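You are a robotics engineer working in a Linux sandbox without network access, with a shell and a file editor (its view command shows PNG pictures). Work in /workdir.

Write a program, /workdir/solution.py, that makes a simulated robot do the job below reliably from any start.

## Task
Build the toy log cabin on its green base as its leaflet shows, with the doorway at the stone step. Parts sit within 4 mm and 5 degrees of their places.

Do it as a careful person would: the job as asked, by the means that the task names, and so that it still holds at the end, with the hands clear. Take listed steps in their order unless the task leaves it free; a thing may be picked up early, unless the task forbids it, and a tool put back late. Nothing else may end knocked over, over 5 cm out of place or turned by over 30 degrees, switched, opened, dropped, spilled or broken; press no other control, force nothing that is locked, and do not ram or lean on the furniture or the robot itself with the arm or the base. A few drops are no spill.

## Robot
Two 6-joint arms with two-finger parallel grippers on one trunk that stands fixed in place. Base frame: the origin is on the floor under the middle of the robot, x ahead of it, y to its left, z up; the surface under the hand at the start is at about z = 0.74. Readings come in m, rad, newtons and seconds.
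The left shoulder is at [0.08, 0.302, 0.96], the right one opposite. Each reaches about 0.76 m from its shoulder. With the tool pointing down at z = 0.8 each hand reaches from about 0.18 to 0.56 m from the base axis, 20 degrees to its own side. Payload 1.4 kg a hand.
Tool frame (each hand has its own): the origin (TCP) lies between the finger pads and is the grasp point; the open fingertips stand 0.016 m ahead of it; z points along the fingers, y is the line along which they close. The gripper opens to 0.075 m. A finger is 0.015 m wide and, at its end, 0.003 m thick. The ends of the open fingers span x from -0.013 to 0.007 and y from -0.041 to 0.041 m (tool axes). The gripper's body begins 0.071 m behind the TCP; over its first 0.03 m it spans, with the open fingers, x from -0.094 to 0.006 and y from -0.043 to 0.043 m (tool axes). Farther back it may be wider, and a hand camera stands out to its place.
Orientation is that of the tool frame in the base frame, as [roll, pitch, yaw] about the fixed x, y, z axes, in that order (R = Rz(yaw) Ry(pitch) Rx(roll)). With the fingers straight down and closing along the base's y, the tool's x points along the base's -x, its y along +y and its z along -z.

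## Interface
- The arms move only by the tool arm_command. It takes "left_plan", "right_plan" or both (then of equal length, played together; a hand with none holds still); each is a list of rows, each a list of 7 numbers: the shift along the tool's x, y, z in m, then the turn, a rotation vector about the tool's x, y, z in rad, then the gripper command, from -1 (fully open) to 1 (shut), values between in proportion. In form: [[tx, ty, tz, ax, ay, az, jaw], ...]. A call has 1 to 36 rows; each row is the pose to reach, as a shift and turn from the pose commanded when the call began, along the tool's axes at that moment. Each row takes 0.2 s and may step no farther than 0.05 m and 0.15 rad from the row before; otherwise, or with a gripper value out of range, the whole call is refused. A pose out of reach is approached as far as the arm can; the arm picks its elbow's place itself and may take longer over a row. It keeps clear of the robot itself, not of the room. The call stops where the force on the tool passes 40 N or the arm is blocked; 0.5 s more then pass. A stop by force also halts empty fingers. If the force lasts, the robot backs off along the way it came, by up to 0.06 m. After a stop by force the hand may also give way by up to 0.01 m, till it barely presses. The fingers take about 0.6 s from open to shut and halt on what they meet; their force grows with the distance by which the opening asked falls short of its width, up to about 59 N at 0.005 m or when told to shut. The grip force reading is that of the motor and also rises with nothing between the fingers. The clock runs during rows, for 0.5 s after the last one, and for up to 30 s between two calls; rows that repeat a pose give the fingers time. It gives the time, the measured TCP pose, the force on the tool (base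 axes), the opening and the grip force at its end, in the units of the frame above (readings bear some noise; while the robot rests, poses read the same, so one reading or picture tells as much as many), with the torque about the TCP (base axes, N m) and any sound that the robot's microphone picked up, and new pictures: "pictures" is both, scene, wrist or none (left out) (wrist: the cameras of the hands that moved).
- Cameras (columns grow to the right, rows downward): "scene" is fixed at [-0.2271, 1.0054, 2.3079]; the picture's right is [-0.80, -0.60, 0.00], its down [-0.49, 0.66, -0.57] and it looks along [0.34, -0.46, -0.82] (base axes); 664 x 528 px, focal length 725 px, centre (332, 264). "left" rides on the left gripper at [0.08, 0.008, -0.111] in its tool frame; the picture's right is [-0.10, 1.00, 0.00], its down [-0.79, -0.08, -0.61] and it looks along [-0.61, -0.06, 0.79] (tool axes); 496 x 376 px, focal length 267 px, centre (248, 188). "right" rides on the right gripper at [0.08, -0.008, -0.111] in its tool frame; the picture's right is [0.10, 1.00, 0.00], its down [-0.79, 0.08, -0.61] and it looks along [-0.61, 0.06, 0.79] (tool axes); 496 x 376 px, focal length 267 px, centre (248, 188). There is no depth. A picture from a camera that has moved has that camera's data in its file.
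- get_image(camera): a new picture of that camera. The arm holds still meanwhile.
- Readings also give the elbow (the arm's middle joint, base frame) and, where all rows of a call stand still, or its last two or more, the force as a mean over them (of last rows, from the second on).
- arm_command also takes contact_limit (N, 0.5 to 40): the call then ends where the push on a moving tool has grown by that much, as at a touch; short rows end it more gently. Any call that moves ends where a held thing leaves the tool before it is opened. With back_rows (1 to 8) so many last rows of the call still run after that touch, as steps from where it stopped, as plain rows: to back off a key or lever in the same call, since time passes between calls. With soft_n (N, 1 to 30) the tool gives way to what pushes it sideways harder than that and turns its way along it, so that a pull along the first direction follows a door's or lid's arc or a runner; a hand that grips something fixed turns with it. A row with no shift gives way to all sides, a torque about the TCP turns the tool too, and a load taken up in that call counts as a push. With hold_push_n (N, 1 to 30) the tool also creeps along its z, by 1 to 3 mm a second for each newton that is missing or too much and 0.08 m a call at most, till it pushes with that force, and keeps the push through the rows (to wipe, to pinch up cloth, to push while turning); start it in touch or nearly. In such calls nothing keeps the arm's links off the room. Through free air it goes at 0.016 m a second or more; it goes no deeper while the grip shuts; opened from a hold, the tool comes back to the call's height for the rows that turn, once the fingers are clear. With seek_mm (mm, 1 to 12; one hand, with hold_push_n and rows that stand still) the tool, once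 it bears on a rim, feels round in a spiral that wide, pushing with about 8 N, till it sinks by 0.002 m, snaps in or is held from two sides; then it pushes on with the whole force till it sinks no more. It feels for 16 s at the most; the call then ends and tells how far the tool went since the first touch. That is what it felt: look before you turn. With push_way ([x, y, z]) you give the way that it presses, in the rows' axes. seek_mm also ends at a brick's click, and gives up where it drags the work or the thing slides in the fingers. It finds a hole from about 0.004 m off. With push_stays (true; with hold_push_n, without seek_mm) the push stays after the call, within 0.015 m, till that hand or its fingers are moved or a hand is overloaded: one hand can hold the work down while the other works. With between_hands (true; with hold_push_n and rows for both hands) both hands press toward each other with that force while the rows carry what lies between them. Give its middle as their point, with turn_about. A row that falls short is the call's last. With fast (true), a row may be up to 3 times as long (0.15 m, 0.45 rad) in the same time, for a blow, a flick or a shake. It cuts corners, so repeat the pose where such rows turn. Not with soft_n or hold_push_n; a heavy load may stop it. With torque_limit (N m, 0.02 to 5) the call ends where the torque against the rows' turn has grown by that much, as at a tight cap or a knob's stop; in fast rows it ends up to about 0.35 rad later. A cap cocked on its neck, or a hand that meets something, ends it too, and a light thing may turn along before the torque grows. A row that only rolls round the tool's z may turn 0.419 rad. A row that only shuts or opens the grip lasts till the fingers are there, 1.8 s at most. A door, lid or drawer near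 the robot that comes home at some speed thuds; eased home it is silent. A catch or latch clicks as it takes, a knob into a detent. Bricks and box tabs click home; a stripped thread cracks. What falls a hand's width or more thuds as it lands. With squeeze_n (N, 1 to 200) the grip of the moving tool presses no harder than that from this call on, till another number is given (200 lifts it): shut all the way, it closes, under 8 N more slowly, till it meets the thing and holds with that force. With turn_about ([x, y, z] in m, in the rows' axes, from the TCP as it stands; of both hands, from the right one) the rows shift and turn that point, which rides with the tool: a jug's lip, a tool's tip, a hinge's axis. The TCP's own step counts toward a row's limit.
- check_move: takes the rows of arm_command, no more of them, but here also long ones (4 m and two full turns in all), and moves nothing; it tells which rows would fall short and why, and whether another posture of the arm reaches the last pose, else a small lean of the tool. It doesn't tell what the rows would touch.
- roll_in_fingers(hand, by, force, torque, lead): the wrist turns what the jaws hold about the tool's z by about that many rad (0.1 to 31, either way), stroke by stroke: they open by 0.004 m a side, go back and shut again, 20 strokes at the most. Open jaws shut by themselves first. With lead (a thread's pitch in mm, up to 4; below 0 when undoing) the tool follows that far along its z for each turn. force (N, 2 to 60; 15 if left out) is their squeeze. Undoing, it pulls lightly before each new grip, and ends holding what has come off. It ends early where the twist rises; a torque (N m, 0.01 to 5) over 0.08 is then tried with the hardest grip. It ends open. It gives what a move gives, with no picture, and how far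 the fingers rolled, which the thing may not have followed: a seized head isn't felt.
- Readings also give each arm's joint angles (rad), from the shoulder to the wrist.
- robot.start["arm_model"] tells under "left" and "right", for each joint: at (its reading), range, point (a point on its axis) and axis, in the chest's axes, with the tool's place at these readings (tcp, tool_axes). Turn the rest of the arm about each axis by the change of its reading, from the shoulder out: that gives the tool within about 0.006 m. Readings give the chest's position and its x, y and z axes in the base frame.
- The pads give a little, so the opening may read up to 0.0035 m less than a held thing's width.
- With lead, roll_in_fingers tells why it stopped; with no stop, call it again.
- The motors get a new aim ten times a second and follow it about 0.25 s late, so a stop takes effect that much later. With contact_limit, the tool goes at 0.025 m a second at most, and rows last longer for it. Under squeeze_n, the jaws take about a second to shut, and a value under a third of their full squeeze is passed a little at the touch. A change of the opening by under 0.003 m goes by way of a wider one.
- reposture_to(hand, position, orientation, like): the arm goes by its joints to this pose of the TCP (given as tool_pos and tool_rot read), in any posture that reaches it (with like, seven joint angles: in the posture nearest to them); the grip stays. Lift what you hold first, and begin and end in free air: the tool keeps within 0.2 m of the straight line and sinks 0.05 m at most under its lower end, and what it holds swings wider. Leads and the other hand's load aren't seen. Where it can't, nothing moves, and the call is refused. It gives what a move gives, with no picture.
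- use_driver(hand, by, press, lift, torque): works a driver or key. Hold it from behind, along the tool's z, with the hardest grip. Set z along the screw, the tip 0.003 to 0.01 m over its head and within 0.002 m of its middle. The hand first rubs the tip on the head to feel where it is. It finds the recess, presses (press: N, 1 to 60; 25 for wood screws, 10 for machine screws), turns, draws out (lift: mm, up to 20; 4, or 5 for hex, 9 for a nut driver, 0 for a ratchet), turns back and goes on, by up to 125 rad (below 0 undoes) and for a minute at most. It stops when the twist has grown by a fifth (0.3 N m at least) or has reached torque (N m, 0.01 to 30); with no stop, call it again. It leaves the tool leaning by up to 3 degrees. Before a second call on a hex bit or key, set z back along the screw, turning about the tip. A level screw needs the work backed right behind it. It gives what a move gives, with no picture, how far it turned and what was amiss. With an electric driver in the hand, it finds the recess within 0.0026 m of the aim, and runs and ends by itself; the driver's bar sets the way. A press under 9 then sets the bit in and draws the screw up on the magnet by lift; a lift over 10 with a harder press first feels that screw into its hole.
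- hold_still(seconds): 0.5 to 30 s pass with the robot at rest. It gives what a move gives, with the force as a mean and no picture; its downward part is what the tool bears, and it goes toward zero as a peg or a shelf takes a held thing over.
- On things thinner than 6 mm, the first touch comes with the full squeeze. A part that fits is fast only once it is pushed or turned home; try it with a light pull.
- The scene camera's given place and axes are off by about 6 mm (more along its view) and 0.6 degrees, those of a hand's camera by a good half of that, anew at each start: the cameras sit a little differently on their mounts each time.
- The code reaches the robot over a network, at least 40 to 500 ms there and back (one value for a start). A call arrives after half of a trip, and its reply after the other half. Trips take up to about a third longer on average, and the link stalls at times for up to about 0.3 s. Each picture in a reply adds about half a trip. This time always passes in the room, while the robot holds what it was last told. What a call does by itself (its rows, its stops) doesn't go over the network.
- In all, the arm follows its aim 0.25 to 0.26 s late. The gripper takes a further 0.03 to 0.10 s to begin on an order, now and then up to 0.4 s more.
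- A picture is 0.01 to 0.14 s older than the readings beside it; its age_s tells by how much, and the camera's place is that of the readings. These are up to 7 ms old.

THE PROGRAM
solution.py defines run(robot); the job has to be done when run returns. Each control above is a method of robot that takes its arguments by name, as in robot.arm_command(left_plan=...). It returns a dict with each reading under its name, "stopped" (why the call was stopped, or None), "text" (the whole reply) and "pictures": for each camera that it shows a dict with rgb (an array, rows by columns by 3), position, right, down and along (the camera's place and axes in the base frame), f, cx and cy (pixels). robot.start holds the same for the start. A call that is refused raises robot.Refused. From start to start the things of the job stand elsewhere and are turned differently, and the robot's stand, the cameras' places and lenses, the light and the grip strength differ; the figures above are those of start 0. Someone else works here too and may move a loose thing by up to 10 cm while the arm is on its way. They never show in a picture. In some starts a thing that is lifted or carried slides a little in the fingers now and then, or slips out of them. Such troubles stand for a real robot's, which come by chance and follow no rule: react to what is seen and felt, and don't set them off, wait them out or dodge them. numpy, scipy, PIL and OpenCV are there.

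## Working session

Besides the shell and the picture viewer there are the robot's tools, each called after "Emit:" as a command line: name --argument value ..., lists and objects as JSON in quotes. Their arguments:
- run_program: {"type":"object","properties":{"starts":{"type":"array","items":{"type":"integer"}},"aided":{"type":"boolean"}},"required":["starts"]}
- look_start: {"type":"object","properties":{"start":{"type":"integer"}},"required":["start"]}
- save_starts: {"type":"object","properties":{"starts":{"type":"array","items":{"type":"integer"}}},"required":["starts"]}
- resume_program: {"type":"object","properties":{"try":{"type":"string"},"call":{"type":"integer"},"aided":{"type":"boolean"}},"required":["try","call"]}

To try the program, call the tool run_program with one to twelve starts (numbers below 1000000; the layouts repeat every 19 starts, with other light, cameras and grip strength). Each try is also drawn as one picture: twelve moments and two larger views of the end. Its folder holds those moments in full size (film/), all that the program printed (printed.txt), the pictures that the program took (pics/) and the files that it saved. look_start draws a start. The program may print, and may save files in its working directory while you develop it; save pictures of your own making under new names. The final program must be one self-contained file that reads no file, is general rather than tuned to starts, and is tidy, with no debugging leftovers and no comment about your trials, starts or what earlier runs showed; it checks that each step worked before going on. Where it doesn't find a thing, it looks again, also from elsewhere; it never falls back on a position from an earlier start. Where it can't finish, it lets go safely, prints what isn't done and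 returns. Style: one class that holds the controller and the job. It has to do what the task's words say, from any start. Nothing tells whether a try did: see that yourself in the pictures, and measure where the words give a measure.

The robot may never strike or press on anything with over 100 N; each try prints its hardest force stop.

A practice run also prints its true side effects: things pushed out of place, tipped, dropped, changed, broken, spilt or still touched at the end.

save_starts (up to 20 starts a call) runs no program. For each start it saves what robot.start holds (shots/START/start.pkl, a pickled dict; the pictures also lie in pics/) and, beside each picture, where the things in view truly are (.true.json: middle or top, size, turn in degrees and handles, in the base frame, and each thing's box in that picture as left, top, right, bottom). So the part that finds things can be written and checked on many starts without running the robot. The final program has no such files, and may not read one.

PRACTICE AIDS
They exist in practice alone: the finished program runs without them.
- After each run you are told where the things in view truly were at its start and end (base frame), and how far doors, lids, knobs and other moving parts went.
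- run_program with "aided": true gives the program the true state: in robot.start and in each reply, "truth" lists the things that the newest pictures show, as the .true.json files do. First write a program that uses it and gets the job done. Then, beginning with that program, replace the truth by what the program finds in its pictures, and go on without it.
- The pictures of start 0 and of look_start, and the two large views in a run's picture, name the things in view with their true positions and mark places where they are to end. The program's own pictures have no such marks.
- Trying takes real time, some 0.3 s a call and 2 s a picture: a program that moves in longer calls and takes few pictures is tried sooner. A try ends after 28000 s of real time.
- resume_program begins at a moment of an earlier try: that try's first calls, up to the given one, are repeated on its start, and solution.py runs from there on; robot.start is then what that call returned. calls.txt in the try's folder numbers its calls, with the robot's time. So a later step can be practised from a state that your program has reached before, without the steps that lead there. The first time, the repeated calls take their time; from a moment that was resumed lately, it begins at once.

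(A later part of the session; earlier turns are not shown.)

```bash
cd /workdir && cat src/f_look.py src/g_move.py src/h_survey.py
```

```text
    def look(self, arm, focus=None):
        self.observe(arm, self.robot.get_image(camera=arm.name)['pictures'][arm.name], focus)

    def observe(self, arm, picture, focus=None):
        """Brings all that is known into line with a picture; the part in focus gets more care."""
        view = make_view(picture, arm.cast)
        hidden = self.hidden(view, arm)
        if self.base is None and not self.find_base(view, arm, hidden):
            return
        self.cov[arm.slot, arm.slot][-6:, -6:] += np.diag(DRIFT / 5) ** 2
        areas = [(self.outline(view, arm, part) & ~hidden).sum() for part in self.things()]
        bodies = [arm.hand] + [part for part, area in zip(self.things(), areas) if area > 40]
        trust = np.array([arm.held is None] + [True] * (len(bodies) - 1), float)
        prior = self.mean
        landmarks = [(area, i) for i, (area, part) in enumerate(zip(areas, self.things()))
                     if part.parent is None and area > 300]
        if landmarks:
            self.take_hint(view, arm, self.things()[max(landmarks)[1]], hidden)
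        quality, cov = self.match(view, arm, bodies, trust, (10, 6, 3, 2), prior)
        absent = np.array([0] + [self.absence(view, arm, body, hidden) for body in bodies[1:]])
        self.note('fit', [(b.kind, round(q, 2), round(a, 2)) for b, q, a in zip(bodies, quality, absent)])  # DEV
        gone = (absent > 0.2) | ((quality < 0.5) & [body.parent is None and body is not self.base for body in bodies])
        if gone.any():
            self.mean, trust = prior, trust * ~gone
            quality, cov = self.match(view, arm, bodies, trust, (10, 6, 3, 2), prior)
        self.cov = cov
        for body, share, lack in zip(bodies, quality, absent):
            body.support = share * (lack < 0.2)
        if focus in bodies and focus.support < 0.7:
            self.refit(view, arm, bodies, trust, focus, hidden)
        for part in bodies[1:]:
            if part is not self.base and part.parent is None and self.absence(view, arm, part, hidden) > 0.2:
                self.parts.remove(part)
        if arm.held is None:
            self.discover(view, arm, hidden)

    def things(self):
        return [self.base, *self.parts] if self.base else []

    def absence(self, view, arm, body, hidden):
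        """The share of a body's outline in which the ground shows."""
        labels = view.labels[grown(self.outline(view, arm, body), -1) & ~hidden]
        return ((labels == TABLE) | ((labels == GREEN) & (body is not self.base))).sum() / (len(labels) + 30)

    def shift_by_colour(self, view, arm, body, hidden, steps):
        """The place in the camera's frame, near the known one, where a body covers its colour best."""
        others = [self.outline(view, arm, part) for part in self.parts if part is not body]
        worth = colour_worth(view, body.solid.colour, np.any([hidden, *others], 0))
        return climb(view, worth, body.solid.bulk, self.relate(arm.camera, [body])[0][0], steps)[1]

    def take_hint(self, view, arm, body, hidden):
        """Where the camera's place is too unsure for edges, starts from a body's patch of colour."""
        (place,), effect = self.relate(arm.camera, [body])
        doubt = effect @ self.cov @ effect.T
        if np.sqrt(np.trace(doubt[:3, :3])) * view.focal / norm(place[:3, 3]) < 6:
            return
        steps = np.diag(spread(8, 8, 6, 2, 2, 3))[range(6) if body is self.base else [0, 1]]
        found = self.shift_by_colour(view, arm, body, hidden, steps)
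        sigma = spread(2, 2, 2, 1.5, 1.5, 1) if body is self.base else spread(2, 2, 9, 9, 9, 9)
        miss, cov = twist_to(place, found), self.cov
        if miss @ inv(doubt + np.diag(sigma ** 2)) @ miss < 36:
            self.assume(arm.camera, body, found, sigma)
        self.cov = cov

    def refit(self, view, arm, bodies, trust, part, hidden):
        """Fits a part afresh from several starts, and keeps the best fit if it is clearly better."""
        index = bodies.index(part)
        trust = np.where(np.arange(len(bodies)) == index, 1, trust)
        sigma = spread(5, 5, 0.2, 1, 0.2, 5) if part.parent is None else spread(4, 2, 4, 4, 6, 3)
        found = self.shift_by_colour(view, arm, part, hidden, np.diag(sigma)[[0, 1, 5]])
        now = self.local(part)
        starts = [now, inv(self.place(part.parent)) @ self.place(arm.camera) @ found]
        starts += [now @ pose((x * MM, 0, z * MM)) for x, z in ((-5, 0), (5, 0), (0, 5))[:2 + bool(part.parent)]]
        mean, cov = self.mean, self.cov
        best = (part.support + 0.1, mean, cov, part.anchor)
        for start in starts:
            self.mean, self.cov = mean.copy(), cov.copy()
            self.reset(part, part.parent, start, sigma)
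            quality, fitted = self.match(view, arm, bodies, trust, (6, 3, 2), self.mean)
            self.note('refit', part.kind, round(quality[index], 2), twist_to(now, self.local(part)) / UNIT)  # DEV
            if quality[index] > best[0] and self.absence(view, arm, part, hidden) < 0.1:
                best, part.support = (quality[index], self.mean, fitted, start), quality[index]
        _, self.mean, self.cov, part.anchor = best

    def find_base(self, view, arm, hidden):
        if ((view.labels == GREEN) & ~hidden).sum() < 8000:
            return False
        camera = self.place(arm.camera)
        misfit, place = recognise_base(view, camera, hidden)
        self.note('base', round(misfit, 2))  # DEV
        step = silhouette(view, shape(SHAPES['base'].pieces[1:2]), place)
        if misfit < 0.15 and (step & ~hidden & (view.labels > GREEN)).sum() > max(200, 0.6 * step.sum()):
            self.base = self.new_frame(None, level(camera @ place, TABLE_Z), spread(40, 40, 0.1, 0.05, 0.05, 10),
                                       kind='base', solid=SHAPES['base'], support=1)
        return self.base is not None

    def discover(self, view, arm, hidden):
        """Adds the loose parts that show whole and are not known well, and maps the free table."""
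        sure = [part for part in self.things() if part is self.base or part.parent or part.support > 0.8]
        known = grown(np.any([self.outline(view, arm, part) for part in sure], 0), 3)
        cut = hidden.copy()
        cut[[0, -1]] = cut[:, [0, -1]] = True
        camera, ground_shows = self.place(arm.camera), known | (view.labels == TABLE)
        for colours, kinds in (([WOOD, BROWN, RED], KINDS[:-1]), ([GREY], KINDS[-1:])):
            patches = grown(grown(np.isin(view.labels, colours) & ~known & ~hidden, -1), 1)
            blobs = cv2.connectedComponents(patches.astype(np.uint8))[1]
            for index in np.flatnonzero(np.bincount(blobs.ravel())[1:] > 120) + 1:
                blob = blobs == index
                ring = grown(blob, 5) & ~grown(blob, 2)
                way = unit(ground(view, camera, np.argwhere(blob)[:1, ::-1], TABLE_Z)[0] - camera[:3, 3])
                if way[2] < -0.5 and not (grown(blob, 3) & cut).any() and ground_shows[ring].mean() > 0.7:
                    self.add_part(view, arm, *recognise(view, camera, blob, known, kinds))
        self.map_table(view, camera, cut, known)

    def add_part(self, view, arm, score, kind, place):
        """Takes a guess for a part if its edges bear it out better than those of a part known there."""
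        if score < 0.7:
            return
        mean, cov = self.mean, self.cov
        part = self.new_frame(None, place, spread(8, 8, 0.2, 1, 0.2, 8), kind=kind, solid=SHAPES[kind],
                              seat=None, failures=no_failures(kind))
        (_, part.support), self.cov = self.match(view, arm, [arm.hand, part], np.arange(2), (5, 3, 2), self.mean)
        rivals = [other for other in self.parts if other.parent is None and room_between(
            carry_balls(place, np.zeros((1, 4))), [other.solid], [self.place(other)]) < 0.003]
        self.note('new', kind, round(score, 2), round(part.support, 2), len(rivals))  # DEV
        if part.support > max([0.7] + [other.support + 0.05 for other in rivals]):
            self.parts = [other for other in self.parts if other not in rivals] + [part]
        else:
            self.mean, self.cov = mean, cov

    def map_table(self, view, camera, cut, known):
        points = carry(inv(camera), CELLS)
        x, y = np.clip(project(view, points), 0, view.size - 1).astype(int).T
        seen = ~cut[y, x] & (norm(points, axis=1) < 2.5 * (camera[2, 3] - TABLE_Z))
        free = view.labels[y, x] == TABLE
        self.table += np.where(free, 1, -0.3 * ~known[y, x]) * seen
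        self.interest *= np.where(seen, np.where(free | known[y, x], 0.1, 0.6), 1)

    # Moving. Paths are planned in true joint angles.

    def solve(self, arm, hands):
        """The true joint angles that bring the hand to these poses, and whether they do."""
        return inverse(arm.chain, inv(self.local(arm.parent)) @ hands @ inv(self.local(arm.hand)))

    def hand_at(self, arm, angles):
        return self.local(arm.parent) @ forward(arm.chain, angles)[0] @ self.local(arm.hand)

    def reading_for(self, arm, angles, lag):
        return angles - self.errors(arm, angles - self.errors(arm, angles, lag)[0], lag)[0]

    def take_readings(self, arm, angles):
        turn, arm.angles = angles - arm.angles, angles
        arm.lag = np.clip(arm.lag + turn / PLAY, -1, 1)
        kept, drift = np.exp(-norm(turn) / 0.4), slice(arm.slot.stop - 6, arm.slot.stop)
        self.mean[drift] *= kept
        self.cov[drift] *= kept
        self.cov[:, drift] *= kept
        self.cov[drift, drift] += np.diag(DRIFT ** 2) * (1 - kept ** 2)

    def send(self, arm, commands, **options):
        """Plays joint commands as rows. Gives the last reply."""
        for first in range(0, len(commands), 36):
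            tools = forward(arm.chain, np.array([arm.command, *commands[first:first + 36]]))[0]
            rows = np.c_[twist_to(tools[0], tools[1:]), np.full(len(tools) - 1, 1 - 2 * arm.opening / OPEN)]
            last = first + 36 >= len(commands)
            reply = self.robot.arm_command(**{arm.name + '_plan': rows.tolist()}, **(options if last else {}))
            arm.command = commands[first:first + 36][-1]
            if reply['stopped']:
                break
        return reply

    def read(self, reply):
        for arm in self.arms:
            arm.width = reply[arm.name + '_width']
            self.take_readings(arm, np.array(reply[arm.name + '_joint angles'])[JOINTS])

    def drive(self, arm, path, step=0.03, look=True, focus=None, free=True):
        """Moves through joint angles, making up for friction and backlash, and then looks."""
        commands, here, lag, corners = [arm.command], self.true_angles(arm), arm.lag, []
        for there in path:
            way = np.sign(there - here) * (abs(there - here) > 1e-4)
            lag = np.where(way, way, lag)
            for angles in (here, there):
                corners.append(self.reading_for(arm, angles, lag))
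                command = np.where(way, corners[-1] + way * arm.band - arm.bias, commands[-1])
                speeds = forward(arm.chain, np.linspace(commands[-1], command, 5))[1] @ (command - commands[-1])
                rows = max(norm(speeds[:, :3], axis=1).max() / step, norm(speeds[:, 3:], axis=1).max() / 0.13)
                commands += list(np.linspace(commands[-1], command, int(rows + 0.95) + 1)[1:])
            here = there
        rest = 1 + min(3, len(commands) // 3)
        reply = self.send(arm, commands[1:] + commands[-1:] * rest, **({'pictures': 'wrist'} if look else {}))
        for corner in corners[1:-1:2] if not reply['stopped'] else ():
            self.take_readings(arm, corner)
        self.read(reply)
        miss = (arm.angles - corners[-1]) * abs(way)
        self.note('drive', len(commands), way.astype(int), miss * 1000, reply['stopped'] or '')  # DEV
        if reply['stopped'] or abs(miss).max() > 0.04:
            arm.command, arm.bias = arm.angles + arm.lag * arm.band * (not reply['stopped']), SAG.copy()
        elif free:
            arm.bias = arm.bias + 0.5 * miss
            arm.band = np.clip(arm.band - 0.15 * miss * way, DEAD_BAND / 2, DEAD_BAND * 2)
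        if look:
            picture = reply['pictures'].get(arm.name)
            self.observe(arm, picture, focus) if picture else self.look(arm, focus)
        return not reply['stopped']

    def set_fingers(self, arm, opening):
        arm.opening = opening
        self.read(self.send(arm, [arm.command] * 2, squeeze_n=SQUEEZE))

    def nudge(self, arm, frame, goal, tolerance, **options):
        """Brings a frame nearer to a goal, by those joints that do more good than their jitter harms."""
        angles = self.true_angles(arm)
        in_tool = inv(self.place(arm)) @ self.place(frame)
        shoulder = self.local(arm.parent)
        best = None
        for used in map(np.array, product((0, 1), repeat=6)):
            there = angles
            for _ in range(2):
                tool, twists, _ = forward(arm.chain, there)
                miss = twist_to(shoulder @ tool @ in_tool, goal) / tolerance
                effects = adjoint(inv(in_tool)) @ twists / tolerance[:, None] * used
                turn = np.linalg.solve(effects.T @ effects + 300 * np.eye(6), effects.T @ miss)
                there = there + turn
            jitter = JITTER * np.where((there - angles) * arm.lag > 0, 0.6, 1)
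            cost = ((miss - effects @ turn) ** 2).sum() + ((effects * jitter) ** 2).sum()
            if used.any() and (best is None or cost < best[0]):
                best = (cost, there)
        return self.drive(arm, [best[1]], 0.008, **options)

    def steer(self, arm, frame, goal, tolerance, tries, focus):
        """Nudges and looks till a frame is at its goal, which is asked for anew after each look."""
        for done in range(tries + 1):
            miss = twist_to(self.place(frame), goal())
            self.note('steer', miss / UNIT)  # DEV
            if (abs(miss) < tolerance).all():
                return True
            if done == tries or norm(miss[:3]) > 0.08 or not self.nudge(arm, frame, goal(), tolerance, focus=focus):
                return False

    def room(self, arm, angles, opening, skip=None):
        """How much room an arm has at each of these postures; the fingers may come closest."""
        hands, wrist = self.hand_at(arm, angles), forward(arm.chain, angles)[2][..., 3:5, :]
        wrist = np.concatenate([carry(self.local(arm.parent), wrist), np.full((len(angles), 2, 1), 0.05)], -1)
        balls = hand_balls(round(opening, 3))
        if arm.held:
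            balls = np.vstack([balls, carry_balls(self.local(arm.held), part_balls(arm.held.solid))])
        balls = np.concatenate([carry_balls(hands, balls), wrist], 1)
        others = [part for part in self.things() if part is not skip and part is not arm.held]
        gaps = room_between(balls, [part.solid for part in others], map(self.place, others))
        gaps = np.minimum(gaps, room_between(balls, *zip(*self.fixtures)) - 0.004)
        y, z, radius = np.moveaxis(balls[..., 1:], -1, 0)
        gaps = np.minimum(gaps, np.minimum(y - self.sides[0], self.sides[1] - y) - radius)
        gaps = np.minimum(gaps, np.minimum(y * arm.side + 0.27, z - TABLE_Z + 0.02 * (radius == 0)) - radius)
        return (gaps - 0.006 * (radius > 0)).min(1)

    def travel(self, arm, hand, **options):
        """Takes the hand to a pose by a path that keeps over all that stands on the table."""
        for other in self.arms:
            if other is not arm and not other.parked:
                self.park(other)
        arm.parked = False
        start, goal = self.true_angles(arm), self.solve(arm, hand)[0]
        top = max([TABLE_Z + 0.05] + [carry(self.place(part), part.solid.corners)[:, 2].max()
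                                      for part in self.things() if part is not arm.held])
        routes = []
        for margin, pull in product((0.05, 0.09), (0, 0.06, 0.14)):
            ends = self.hand_at(arm, np.array([start, goal]))
            near = norm(ends[0, :2, 3] - ends[1, :2, 3]) < 0.03 and norm(twist_to(*ends)[3:]) < 0.3
            ends[:, 2, 3] = np.maximum(ends[:, 2, 3], ends[:, 2, 3].max() if near and not routes else top + margin)
            vias = self.hand_at(arm, np.linspace(*self.solve(arm, ends)[0], 5))
            vias[:, 2, 3] = np.maximum(vias[:, 2, 3], ends[:, 2, 3].min())
            vias[:, 0, 3] -= np.clip(vias[:, 0, 3] - 0.42, 0, pull)
            path = np.vstack([self.solve(arm, np.concatenate([ends[:1], vias, ends[1:]]))[0], goal])
            samples = np.linspace(path[:-2], path[1:-1], 6).reshape(-1, 6)
            routes.append((min(self.room(arm, samples, max(arm.opening, arm.width)).min(), 0.012), path))
            if routes[-1][0] >= 0.012:
                break
        room, path = max(routes, key=lambda route: route[0])
        self.note('travel', len(routes), round(room * 1000))  # DEV
        keep = abs(np.diff(np.vstack([start, path]), axis=0)).max(1) > 0.01
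        return self.drive(arm, path[keep] if keep.any() else path[-1:], **options)

    def park(self, arm):
        arm.parked = True
        self.travel(arm, hand_pose((0.26, arm.side * 0.36, 0.96), 10 * arm.side), look=False)
        arm.parked = True

    # Finding the parts.

    def best_view(self, interest):
        """The arm and hand pose whose picture would show most of the cells of interest."""
        cells = np.arange(len(CELLS)).reshape(len(CELL_X), -1)[::4, ::4].ravel()
        x, y, yaw, lean = np.array(list(product((0.25, 0.33, 0.41, 0.49), np.arange(-0.06, 0.5, 0.08),
                                                range(-90, 91, 30), (-10, 5, 20, 35)))).T
        views = []
        for arm in self.arms:
            hands = hand_pose(np.c_[x, y * arm.side, 0.955 + lean * MM], yaw * arm.side, lean)
            if arm.views is None:
                angles, reached = self.solve(arm, hands)
                arm.views = reached & (self.room(arm, angles, OPEN) > 0.02)
            hands = hands[arm.views]
            points = carry(inv(hands @ self.local(arm.camera)), CELLS[cells])
            right, down = np.moveaxis(points[..., :2] / np.maximum(points[..., 2:], 0.01), -1, 0)
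            worth = np.clip((0.85 - abs(right)) * 5, 0, 1) * np.clip((0.27 - abs(down + 0.39)) * 8, 0, 1)
            scores = worth * np.clip((0.55 - norm(points, axis=-1)) * 6, 0, 1) @ interest[cells]
            scores *= (0.8 if arm.parked else 1) * (1 - 0.3 * norm(hands[:, :3, 3] - self.place(arm.hand)[:3, 3], axis=1))
            views.append((scores.max(), arm, hands[scores.argmax()]))
        return max(views, key=lambda view: view[0])

    def look_at(self, arm, point, yaw, lean, distance):
        """Looks at a point from a given side, if there is room for that."""
        hand = hand_pose((0, 0, 0), yaw * arm.side, lean)
        hand[:3, 3] = point - carry(hand @ self.local(arm.camera), np.array([[0, -0.3, 0.95]]) * distance)[0]
        hand[2, 3] = max(hand[2, 3], point[2] + 0.1)
        angles = self.solve(arm, hand)[0]
        if self.room(arm, angles[None], OPEN)[0] > 0.015:
            self.travel(arm, self.hand_at(arm, angles))

    def count(self, kind):
        return sum(part.kind == kind for part in self.parts)

    def survey(self):
        """Looks round till the base, the leaflet and all parts are known."""
        for arm in self.arms:
            self.fit_fingers(arm, self.robot.start['pictures'][arm.name])
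        spots = [(0.41, 0.02), (0.5, -0.05), (0.32, 0.05), (0.42, -0.12), (0.45, 0.15)]
        for arm, yaw, spot in product(self.arms, (-10, -70), spots):
            if self.base is None:
                self.look_at(arm, np.array([*spot, TABLE_Z]), yaw, 10, 0.35)
        if self.base is None:
            raise GiveUp('the base was not found')
        for arm in sorted(self.arms, key=lambda arm: arm.parked):
            for side in ((-30, 0, 0.3), (-90, 10, 0.27), (20, 15, 0.27)):
                self.look_at(arm, self.place(self.base)[:3, 3] + 0.02 * UP, *side)
        for _ in range(40):
            score, arm, hand = self.best_view(self.interest)
            missing = [kind for kind in KINDS if self.count(kind) < sum(seat.kind == kind for seat in SEATS)]
            self.note('survey', round(score), missing)  # DEV
            if not missing and score < 15:
                break
            self.travel(arm, hand)
        self.map_room()

    def map_room(self):
        """Takes the leaflet's place and the table's sides from the map."""
        score, place = leaflet_place(self.table)
        if score > 0.4:
            self.fixtures[1] = (SHAPES['leaflet'], place)
        free = (self.table > 0).reshape(len(CELL_X), -1).sum(0) > 20
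        self.sides = CELL_Y[free][[0, -1]]
        self.note('room', round(score, 2), place[:2, 3], round(np.arctan2(place[1, 0], place[0, 0]) / DEG), self.sides)  # DEV
```

```bash
cd /workdir && cat src/i_plan.py src/j_work.py src/z_run.py src/dev.py src/extra.py build.sh load.py
```

```text
    # Planning.

    def rate(self, arm, part, places, among=True):
        """The cost of each grip on a part at each of these places, in each of its turns."""
        grips = grips_for(part.kind)
        tools, openings = np.array([grip.tool for grip in grips]), np.array([grip.opening for grip in grips])
        backs = pose([grip.back * (grip.rise + 0.01) for grip in grips])
        places = (places[:, None] @ part.solid.symmetries)[:, :, None]
        costs = np.zeros((*places.shape[:2], len(grips))) + np.where(among, 0, np.inf)
        for hands in (places @ tools, places @ backs @ tools):
            for opening in np.unique(openings):
                chosen = np.isfinite(costs) & (openings == opening)
                angles, reached = self.solve(arm, hands[chosen])
                room = np.zeros(len(angles))
                room[reached] = self.room(arm, angles[reached], opening, part)
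                strain = (np.maximum(0.9 - angles[:, 2], 0) / 0.4) ** 2 + (np.maximum(0.006 - room, 0) / 0.003) ** 2
                costs[chosen] += np.where(room > MM, strain, np.inf)
        return costs

    def best_move(self, arm, part, here, there, place):
        """The cheapest way to take a part to a place, given the costs of the grips at both ends."""
        grips = grips_for(part.kind)
        costs = here[:, None] + there + [grip.cost for grip in grips]
        first, second, index = np.unravel_index(costs.argmin(), costs.shape)
        turn, grip = part.solid.symmetries[first], Record(**vars(grips[index]))
        grip.tool, grip.back = turn @ grip.tool, turn[:3, :3] @ grip.back
        return Record(cost=costs.min(), arm=arm, part=part, grip=grip, place=place, key=(first, index),
                      turn=part.solid.symmetries[second] @ inv(turn))

    def free_spots(self, part):
        """Places on the table, in reach of an arm, where a part has room all round."""
        x, y, yaw = np.array(list(product(np.arange(0.27, 0.6, 0.04), np.arange(-0.4, 0.45, 0.04), range(0, 180, 30)))).T
        spots = pose(np.c_[x, y, 0 * x + TABLE_Z - part.solid.low[2]]) @ turned('z', yaw)
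        balls = carry_balls(spots, part_balls(part.solid))
        others = [other for other in self.things() if other is not part]
        room = room_between(balls, [other.solid for other in others], map(self.place, others))
        room = np.minimum(room, room_between(balls, *zip(*self.fixtures))).min(1)
        cells = ((balls[..., :2] - CELLS[0, :2]) / CELL).round().astype(int)
        free = grown(self.table.reshape(len(CELL_X), -1) >= 0, -4)[cells[..., 0], cells[..., 1]].all(1)
        chosen = np.flatnonzero(free & (room > 0.012) & (np.hypot(x - 0.06, abs(y) - 0.3) < 0.52))
        return spots[np.random.default_rng(0).permutation(chosen)[:120]]

    def plan(self, seat, parts):
        """The best move toward filling a seat: straight there, or first to a spot for a new grip."""
        goal = (self.place(self.base) @ seat.place)[None]
        there = {arm: self.rate(arm, parts[0], goal)[0] for arm in self.arms}
        here = {(arm, part): self.rate(arm, part, self.place(part)[None])[0] + part.failures[arm.name]
                for arm, part in product(self.arms, parts)}
        moves = [self.best_move(arm, part, costs, there[arm], None) for (arm, part), costs in here.items()]
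        if min(move.cost for move in moves) > 7:
            costs = np.array([grip.cost for grip in grips_for(seat.kind)])

            def cheapest(rates):
                rates = rates.min(0) + costs
                return np.isfinite(rates) & (rates <= np.sort(rates)[7])

            part = min(parts, key=lambda part: min((here[arm, part] + costs).min() for arm in self.arms))
            spots = self.free_spots(part)
            onward = [(self.rate(arm, part, spots, cheapest(there[arm])) + there[arm].min(0) + costs).min((1, 2))
                      for arm in self.arms]
            for arm in self.arms:
                rates = self.rate(arm, part, spots, cheapest(here[arm, part]))
                for spot, rate, rest in zip(spots, rates, np.min(onward, 0)):
                    moves.append(self.best_move(arm, part, here[arm, part], rate, spot))
                    moves[-1].cost += 3 + min(rest, 30 + 50 * norm((spot - goal[0])[:2, 3]))
        move = min(moves, key=lambda move: move.cost)
        self.note('plan', seat.kind, move.arm.name, round(move.cost, 1), self.place(move.part)[:2, 3], move.grip.label, 'direct' if move.place is None else move.place[:2, 3])  # DEV
        return move if np.isfinite(move.cost) else None

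    def seat_place(self, seat):
        """A seat's pose on the base, shifted with the parts that it rests on."""
        points, shifts = carry(seat.place, seat.bearings), np.zeros(seat.bearings.shape)
        for below in self.parts:
            if below.seat and SEATS.index(below.seat) < SEATS.index(seat):
                inside = np.max([depth_in(hull, carry(inv(below.due), points)) for hull in below.solid.hulls], 0) > -MM
                shifts[inside] = (carry(self.local(below) @ inv(below.due), points) - points)[inside]
        shifts -= np.clip(shifts, -seat.slack, seat.slack)
        span = points[-1] - points[0]
        yaw = np.cross(span, shifts[-1] - shifts[0])[2] / (span @ span + 1e-9)
        return pose(points.mean(0) + shifts.mean(0), yaw * UP) @ pose(-points.mean(0)) @ seat.place

    # Handling the parts.

    def pick(self, arm, part, grip):
        """Grips a part and lifts it. Gives up if the part is not as it was seen before."""
        def above(height):
            return lambda: self.place(part) @ pose(grip.back * height) @ grip.tool

        def in_place():
            return (part in self.parts and part.support > 0.5
                    and self.room(arm, self.solve(arm, above(0)())[0][None], grip.opening, part)[0] > -MM)

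        arm.opening, part.support = grip.opening, 0
        self.travel(arm, above(grip.rise + 0.016)(), focus=part)
        clearance = (grip.opening - grip.width) / MM / 2
        if not (in_place() and self.steer(arm, arm.hand, above(grip.rise + 0.012),
                                          spread(7, clearance / 2.5, 7, 3, 3, 3), 3, part) and in_place()):
            return False
        if not self.steer(arm, arm.hand, above(0), spread(2, 1.5, 1.5, 2, 2.5, 2), 5, part):
            if not self.steer(arm, arm.hand, above(0), spread(4, 3, 2.5, 4, 4, 4), 0, part):
                return False
        self.hand_over(part, arm.hand)
        arm.held, part.seat, part.grip = part, None, grip
        self.set_fingers(arm, 0)
        self.note('gripped', round(arm.width / MM, 1), 'of', grip.width / MM)  # DEV
        if not -0.005 < arm.width - grip.width < 0.003:
            self.let_go(arm, None)
            return False
        across = abs(grip.tool[:2, 1]).argmax()
        squared = np.array([across == 0, across == 1, False, across == 1 and not grip.rounded, across == 0, True])
        self.loosen(part, np.where(squared, spread(5, 5, 5, 5, 5, 5), spread(0.6, 0.6, 0.4, 1, 0.7, 1)))
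        self.assume(arm.hand, part, inv(grip.tool), np.where(squared, spread(0.3, 0.3, 0.3, 0.5, 0.5, 0.5), 9))
        self.back_off(arm, self.place(part)[:3, 2], 0.035, part)
        return arm.held is part

    def back_off(self, arm, way, distance, focus=None):
        hands = pose(np.outer((0.3, 1), way * distance)) @ self.place(arm.hand)
        self.drive(arm, self.solve(arm, hands)[0], 0.015, focus=focus)

    def let_go(self, arm, parent):
        part, arm.held = arm.held, None
        self.hand_over(part, parent)
        self.set_fingers(arm, min(part.grip.opening, part.grip.width + 0.012))

    def lower(self, arm, part, goal, entry, bearings):
        """Lines a held part up over its goal and lowers it. Tells whether it went all the way."""
        def above(height):
            return lambda: goal() @ pose(height * UP)

        tolerance = FINE[part.kind]
        self.steer(arm, part, above(entry + 0.007), tolerance * [4, 4, 3, 2, 2, 3], 2, part)
        self.steer(arm, part, above(entry + 0.0025), tolerance * [1, 1, 1.5, 1, 1, 1], 7, part)
        for height in np.linspace(entry + 0.0025, 0, int(entry / 0.006) + 2)[1:]:
            for _ in range(2):
                self.loosen(self.base, spread(0.3, 0.3, 0, 0, 0, 0.1))
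                self.loosen(part, spread(0.2, 0.2, 0.2, 0.3, 0.3, 0.2))
                self.nudge(arm, part, above(height)(), tolerance, focus=part, free=False)
                left = (carry(inv(goal()) @ self.place(part), bearings) - bearings)[:, 2]
                self.note('lower', round(height / MM, 1), twist_to(goal(), self.place(part)) / UNIT, left / MM)  # DEV
                if left.max() < height + 0.0018:
                    break
            else:
                return False
        return True

    def put(self, arm, part, move, seat):
        """Sets a held part into its seat, or down on a spot of the table, and lets go."""
        def goal():
            return (self.place(self.base) @ self.seat_place(seat) if seat else move.place) @ move.turn

        entry, bearings = (seat.entry, seat.bearings) if seat else (0, np.zeros((1, 3)))
        self.loosen(part, spread(0.3, 0.3, 0.3, 0.4, 0.4, 0.3))
        self.travel(arm, goal() @ pose((entry + 0.02) * UP) @ inv(self.local(part)), focus=part)
        for _ in range(3):
            if self.lower(arm, part, goal, entry, bearings):
                break
        way = goal()[:3, :3] @ part.grip.back
        if seat:
            self.let_go(arm, self.base)
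            part.seat, part.due = seat, seat.place @ move.turn
            self.reset(part, self.base, self.seat_place(seat) @ move.turn, spread(1.2, 1.2, 2, 2, 1.5, 1.5))
        else:
            self.let_go(arm, None)
            self.reset(part, None, level(self.place(part), move.place[2, 3]), spread(2, 2, 0.2, 1, 0.2, 2))
        self.back_off(arm, way, part.grip.rise + 0.012, part)

    def is_seated(self, part):
        """Whether a part lies in its seat. If so, the filter is told that it lies flat there."""
        seat = part.seat
        rest = self.seat_place(seat) @ inv(seat.place) @ part.due
        heights = (carry(inv(rest) @ self.local(part), seat.bearings) - seat.bearings)[:, 2]
        miss = twist_to(part.due, self.local(part))
        self.note('seated', part.kind, miss / UNIT, heights / MM, round(part.support, 2))  # DEV
        if heights.max() > 0.0027 or norm(miss[:3]) > 0.0037 or norm(miss[3:]) > 4.5 * DEG:
            return False
        self.assume(self.base, part, rest, spread(5, 5, 0.3, 0.7, 0.3 if len(heights) > 1 else 1, 5))
        return True

    def fill(self, seat):
        """Puts a part into a seat."""
        for _ in range(8):
            self.checkpoint(seat)  # DEV
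            parts = [part for part in self.parts if part.kind == seat.kind and part.parent is None]
            parts = [part for part in self.parts if part.seat is seat] or parts
            if not parts:
                raise GiveUp(f'no {seat.kind} was found')
            move = self.plan(seat, parts)
            if move is None:
                raise GiveUp(f'no {seat.kind} is in reach')
            arm, part = move.arm, move.part
            if not self.pick(arm, part, move.grip):
                part.failures[arm.name][move.key] += 2
                continue
            part.failures = no_failures(part.kind)
            self.put(arm, part, move, seat if move.place is None else None)
            if part.seat and self.is_seated(part):
                return
        raise GiveUp(f'a {seat.kind} could not be seated')

    def run(self):
        try:
            if self.base is None:  # DEV
                pass  # DEV
            else:  # DEV
                self.survey = lambda: None  # DEV
            self.survey()
            for seat in SEATS[:self.limit]:
                if not any(part.seat is seat and self.is_seated(part) for part in self.parts):
                    self.fill(seat)
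        except GiveUp as reason:
            print('Not finished:', reason)
        for arm in self.arms:
            self.park(arm)


def run(robot):
    CabinBuilder(robot).run()


# ---- development hooks ----
import io, os, pickle, time, traceback, types
UNIT = spread(1, 1, 1, 1, 1, 1)
np.set_printoptions(precision=1, suppress=True, linewidth=200)


def draw(rgb, s, k=2):
    im = cv2.resize(rgb[..., ::-1].astype(np.uint8), None, fx=k, fy=k, interpolation=cv2.INTER_CUBIC)
    for p, f, c in zip(s.pixels, s.found, s.edges.coloured):
        cv2.circle(im, tuple(((p * k - .5) * 8).astype(int).tolist()), 6, ((0, 255, 0) if c else (255, 255, 0)) if f else ((0, 0, 255) if c else (255, 0, 255)), -1, cv2.LINE_AA, 3)
    return im


class Saver(pickle.Pickler):
    def persistent_id(self, o):
        if o is Record: return ('R',)
        if isinstance(o, Record):
            for k, v in SHAPES.items():
                if o is v: return ('S', k)
            for i, v in enumerate(SEATS):
                if o is v: return ('T', i)
            if o is ROBOT_BODY: return ('B',)
            if o is UNSEEN: return ('U',)


class Loader(pickle.Unpickler):
    def persistent_load(self, p):
        return {'R': lambda: Record, 'S': lambda: SHAPES[p[1]], 'T': lambda: SEATS[p[1]], 'B': lambda: ROBOT_BODY, 'U': lambda: UNSEEN}[p[0]]()


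class Spy:
    def __init__(s, robot): s.r, s.start, s.Refused, s.calls, s.last, s.log = robot, robot.start, robot.Refused, 0, robot.start, []
    def __getattr__(s, name):
        def call(**kw):
            r = getattr(s.r, name)(**kw); s.calls += 1
            if name != 'check_move': s.last = r
            s.log.append((s.calls, name, kw, {k: v for k, v in r.items() if k not in ('pictures',)}))
            return r
        return call


class Dev(CabinBuilder):
    n = 0; lines = None; saving = True; quiet = True
    def note(self, *a):
        def f(x):
            if isinstance(x, list) and x and isinstance(x[0], tuple): return ' '.join('%s:%s%s' % (y[0][:3], y[1], '/%s' % y[2] if y[2] > .03 else '') for y in x)
            if isinstance(x, np.ndarray) and x.shape == (2,): return str(x.round(3).tolist())
            return str(x)
        line = 'c%d p%d ' % (getattr(self.robot, 'calls', 0), self.n) + ' '.join(map(f, a))
        if self.lines is not None: self.lines.append(line)
        if not self.quiet: print(line)
    def state(self):
        return {k: (v.astype(np.float32) if k in ('table', 'interest') else v) for k, v in vars(self).items() if k not in ('robot', 'shown', 'first', 'last_view', 'lines', 'quiet', 'saving', 'survey')}
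    def dump(self, name, *more):
        with open(name, 'wb') as f: Saver(f).dump((self.state(), *more))
    limit = 18
    def checkpoint(self, seat):
        if self.saving: self.dump('st/seat%02d_c%d.pkl' % (SEATS.index(seat), self.robot.calls))
    def match(self, *a):
        r = super().match(*a)
        if getattr(self, 'first', None) is None: self.first = self.shown
        return r
    def observe(self, arm, picture, focus=None):
        self.n += 1; self.first = None
        if self.saving:
            p = dict(picture); p['rgb'] = cv2.imencode('.png', p['rgb'])[1]
            self.dump('st/%03d.pkl' % self.n, arm, p, focus)
        before = self.place(arm.hand); t = time.process_time()
        super().observe(arm, picture, focus)
        self.note('seen', arm.name, '%.1fs' % (time.process_time() - t), twist_to(before, self.place(arm.hand)) / UNIT, *(['held', twist_to(arm.held.anchor, self.local(arm.held)) / UNIT] if arm.held else []))
        if self.saving and self.first is not None: cv2.imwrite('st/%03d.jpg' % self.n, draw(picture['rgb'], self.first)[:560])


def restore(path, robot=None):
    with open(path, 'rb') as f: state, *more = Loader(f).load()
    b = Dev.__new__(Dev); vars(b).update(state); b.robot = robot
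    return b, *more


def run(robot):
    os.makedirs('st', exist_ok=True)
    spy = Spy(robot)
    if RESUME:
        b = restore(RESUME, spy)[0]; spy.calls = int(RESUME.split('_c')[-1][:-4])
    else: b = Dev(spy)
    b.lines = []; t = time.time()
    try: b.run()
    except Exception: print(traceback.format_exc()[-1500:])
    finally:
        open('log.txt', 'w').write('\n'.join(b.lines) + '\n'); b.dump('end.pkl'); pickle.dump(spy.log, open('calls.pkl', 'wb'))
        print('pictures', b.n, 'calls', spy.calls, 'clock', spy.last['clock'], 'real', round(time.time() - t), 'parts', len(b.parts))
Dev.limit = 5
#!/bin/bash
# build.sh dev [resume-state] | final
cd /workdir
if [ "$1" = final ]; then cat src/[a-z]_*.py | grep -v '# DEV$' > solution.py
else (cat src/[a-z]_*.py src/dev.py; echo "RESUME = '$2'"; cat src/extra.py 2>/dev/null) > solution.py; fi
python3 -m py_compile solution.py && wc -l solution.py
import glob,pickle,time,sys
_src=''.join(open(f).read() for f in sorted(glob.glob('/workdir/src/[a-z]_*.py'))+['/workdir/src/dev.py'])
open('/tmp/prog.py','w').write(_src)
exec(compile(_src,'/tmp/prog.py','exec'))
from mont import mont
Dev.saving=False; Dev.quiet=False
PAL=np.array([(200,120,60),(0,200,0),(0,200,255),(0,70,150),(0,0,255),(128,128,128)],np.uint8)
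def rundir(n): return glob.glob('/workdir/runs/%03d_*'%int(n))[0]
def picture(run,n):
    b,arm,p,focus=restore(rundir(run)+'/st/%03d.pkl'%n); p['rgb']=cv2.imdecode(p['rgb'],1); b.n-=1; return b,arm,p,focus
```

```bash
cd /workdir && grep -n "survey\|new \|room\|plan\|seated\|gripped\|base " runs/008_start5/log.txt | cut -c1-170 | head -150; cat runs/008_start5/printed.txt | tail -20
```

```text
7:c3 p1 base 0.05
13:c4 p2 new medium log 1.0 0.97 0
14:c4 p2 new medium log 0.99 0.98 0
29:c8 p5 new long log 1.0 0.89 0
38:c10 p7 new roof panel 0.96 0.94 0
40:c10 p7 survey 125 ['long log', 'medium log', 'short log', 'gable', 'ridge beam', 'roof panel', 'chimney']
44:c11 p8 new gable 0.95 0.96 0
46:c11 p8 survey 122 ['long log', 'medium log', 'short log', 'gable', 'ridge beam', 'roof panel', 'chimney']
52:c13 p9 new short log 0.96 0.99 0
54:c13 p9 survey 72 ['long log', 'medium log', 'short log', 'gable', 'ridge beam', 'roof panel', 'chimney']
58:c14 p10 new long log 0.99 0.96 0
59:c14 p10 new short log 0.99 0.99 0
60:c14 p10 new short log 1.0 1.0 0
62:c14 p10 survey 59 ['long log', 'medium log', 'short log', 'gable', 'ridge beam', 'roof panel', 'chimney']
68:c16 p11 new medium log 0.99 0.99 0
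69:c16 p11 new medium log 0.99 0.97 0
71:c16 p11 survey 48 ['long log', 'short log', 'gable', 'ridge beam', 'roof panel', 'chimney']
76:c17 p12 survey 23 ['long log', 'short log', 'gable', 'ridge beam', 'roof panel', 'chimney']
80:c18 p13 new gable 0.92 0.94 0
82:c18 p13 survey 22 ['long log', 'short log', 'ridge beam', 'roof panel', 'chimney']
89:c20 p14 survey 23 ['long log', 'short log', 'ridge beam', 'roof panel', 'chimney']
94:c21 p15 survey 13 ['long log', 'short log', 'ridge beam', 'roof panel', 'chimney']
98:c22 p16 new roof panel 0.97 0.97 0
100:c22 p16 survey 14 ['long log', 'short log', 'ridge beam', 'chimney']
105:c23 p17 survey 10 ['long log', 'short log', 'ridge beam', 'chimney']
112:c25 p18 survey 8 ['long log', 'short log', 'ridge beam', 'chimney']
119:c27 p19 survey 8 ['long log', 'short log', 'ridge beam', 'chimney']
124:c28 p20 survey 6 ['long log', 'short log', 'ridge beam', 'chimney']
129:c29 p21 survey 6 ['long log', 'short log', 'ridge beam', 'chimney']
133:c30 p22 new short log 0.99 0.96 0
134:c30 p22 new ridge beam 0.97 0.99 0
135:c30 p22 new chimney 0.95 0.94 0
137:c30 p22 survey 5 ['long log']
144:c32 p23 survey 6 ['long log']
149:c33 p24 survey 4 ['long log']
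154:c34 p25 survey 4 ['long log']
159:c35 p26 survey 3 ['long log']
166:c37 p27 survey 3 ['long log']
171:c38 p28 survey 3 ['long log']
178:c40 p29 survey 3 ['long log']
183:c41 p30 survey 2 ['long log']
188:c42 p31 survey 2 ['long log']
193:c43 p32 survey 2 ['long log']
199:c45 p33 new long log 0.99 0.98 0
201:c45 p33 survey 2 ['long log']
206:c46 p34 survey 2 ['long log']
210:c47 p35 new long log 0.99 0.92 0
212:c47 p35 survey 1 []
213:c47 p35 room 0.82 [0.615, -0.04] 2 [-0.58, 0.63]
214:c47 p35 plan long log left 0.4 [0.334, 0.276] (-12, 0, 0, 10, 0) direct
225:c50 p37 gripped 20.0 of 21.0
354:c82 p68 seated long log [ 1.9  1.9  4.2  0.1 -0.3 -0.2] [3.922, 4.55] 0.85
355:c82 p68 plan long log left 0.4 [0.442, 0.029] (-12, 0, 0, 10, 0) direct
366:c85 p70 gripped 19.6 of 21.0
500:c117 p101 seated long log [ 1.8  2.2  4.4  0.8 -0.1 -0.4] [4.265, 4.522] 0.87
501:c117 p101 plan long log left 0.4 [0.442, 0.029] (-12, 0, 0, 0, 0) direct
528:c124 p107 gripped 19.6 of 21.0
653:c155 p137 seated long log [ 0.3  0.6  0.  -0.1 -0.2  0. ] [-0.197, 0.203] 0.93
654:c155 p137 plan short log left 0.4 [0.286, 0.506] (0, 0, 90, 0, 0) direct
686:c163 p144 gripped 53.3 of 54.0
761:c182 p162 seated short log [-0.5 -0.1  1.2 -0.  -0.   0.1] [1.2] 0.97
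762:c182 p162 plan short log left 0.4 [0.327, 0.446] (0, 0, 90, 0, 0) direct
777:c186 p165 gripped 53.5 of 54.0
826:c199 p177 seated short log [ 0.5  0.8  0.4 -0.3  0.  -0. ] [0.4] 0.99
827:c199 p177 plan medium log left 0.0 [0.313, -0.137] (-3, 0, 0, 10, 0) direct
859:c207 p184 gripped 19.8 of 21.0
942:c228 p204 seated medium log [ 1.4 -0.6  0.6 -0.3 -0.1  0.6] [0.532, 0.644] 0.9
943:c228 p204 plan medium log right 0.0 [0.324, -0.212] (-3, 0, 0, 0, 0) direct
949:c230 p205 new medium log 0.99 0.79 1
951:c230 p205 plan medium log right 0.0 [0.315, -0.314] (-3, 0, 0, 10, 0) direct
979:c237 p211 gripped 19.6 of 21.0
1058:c257 p230 seated medium log [ 0.3  0.5 -0.1  0.  -0.4  0.4] [-0.357, 0.136] 0.93
pictures 230 calls 260 clock 883.0 real 1524 parts 17
```

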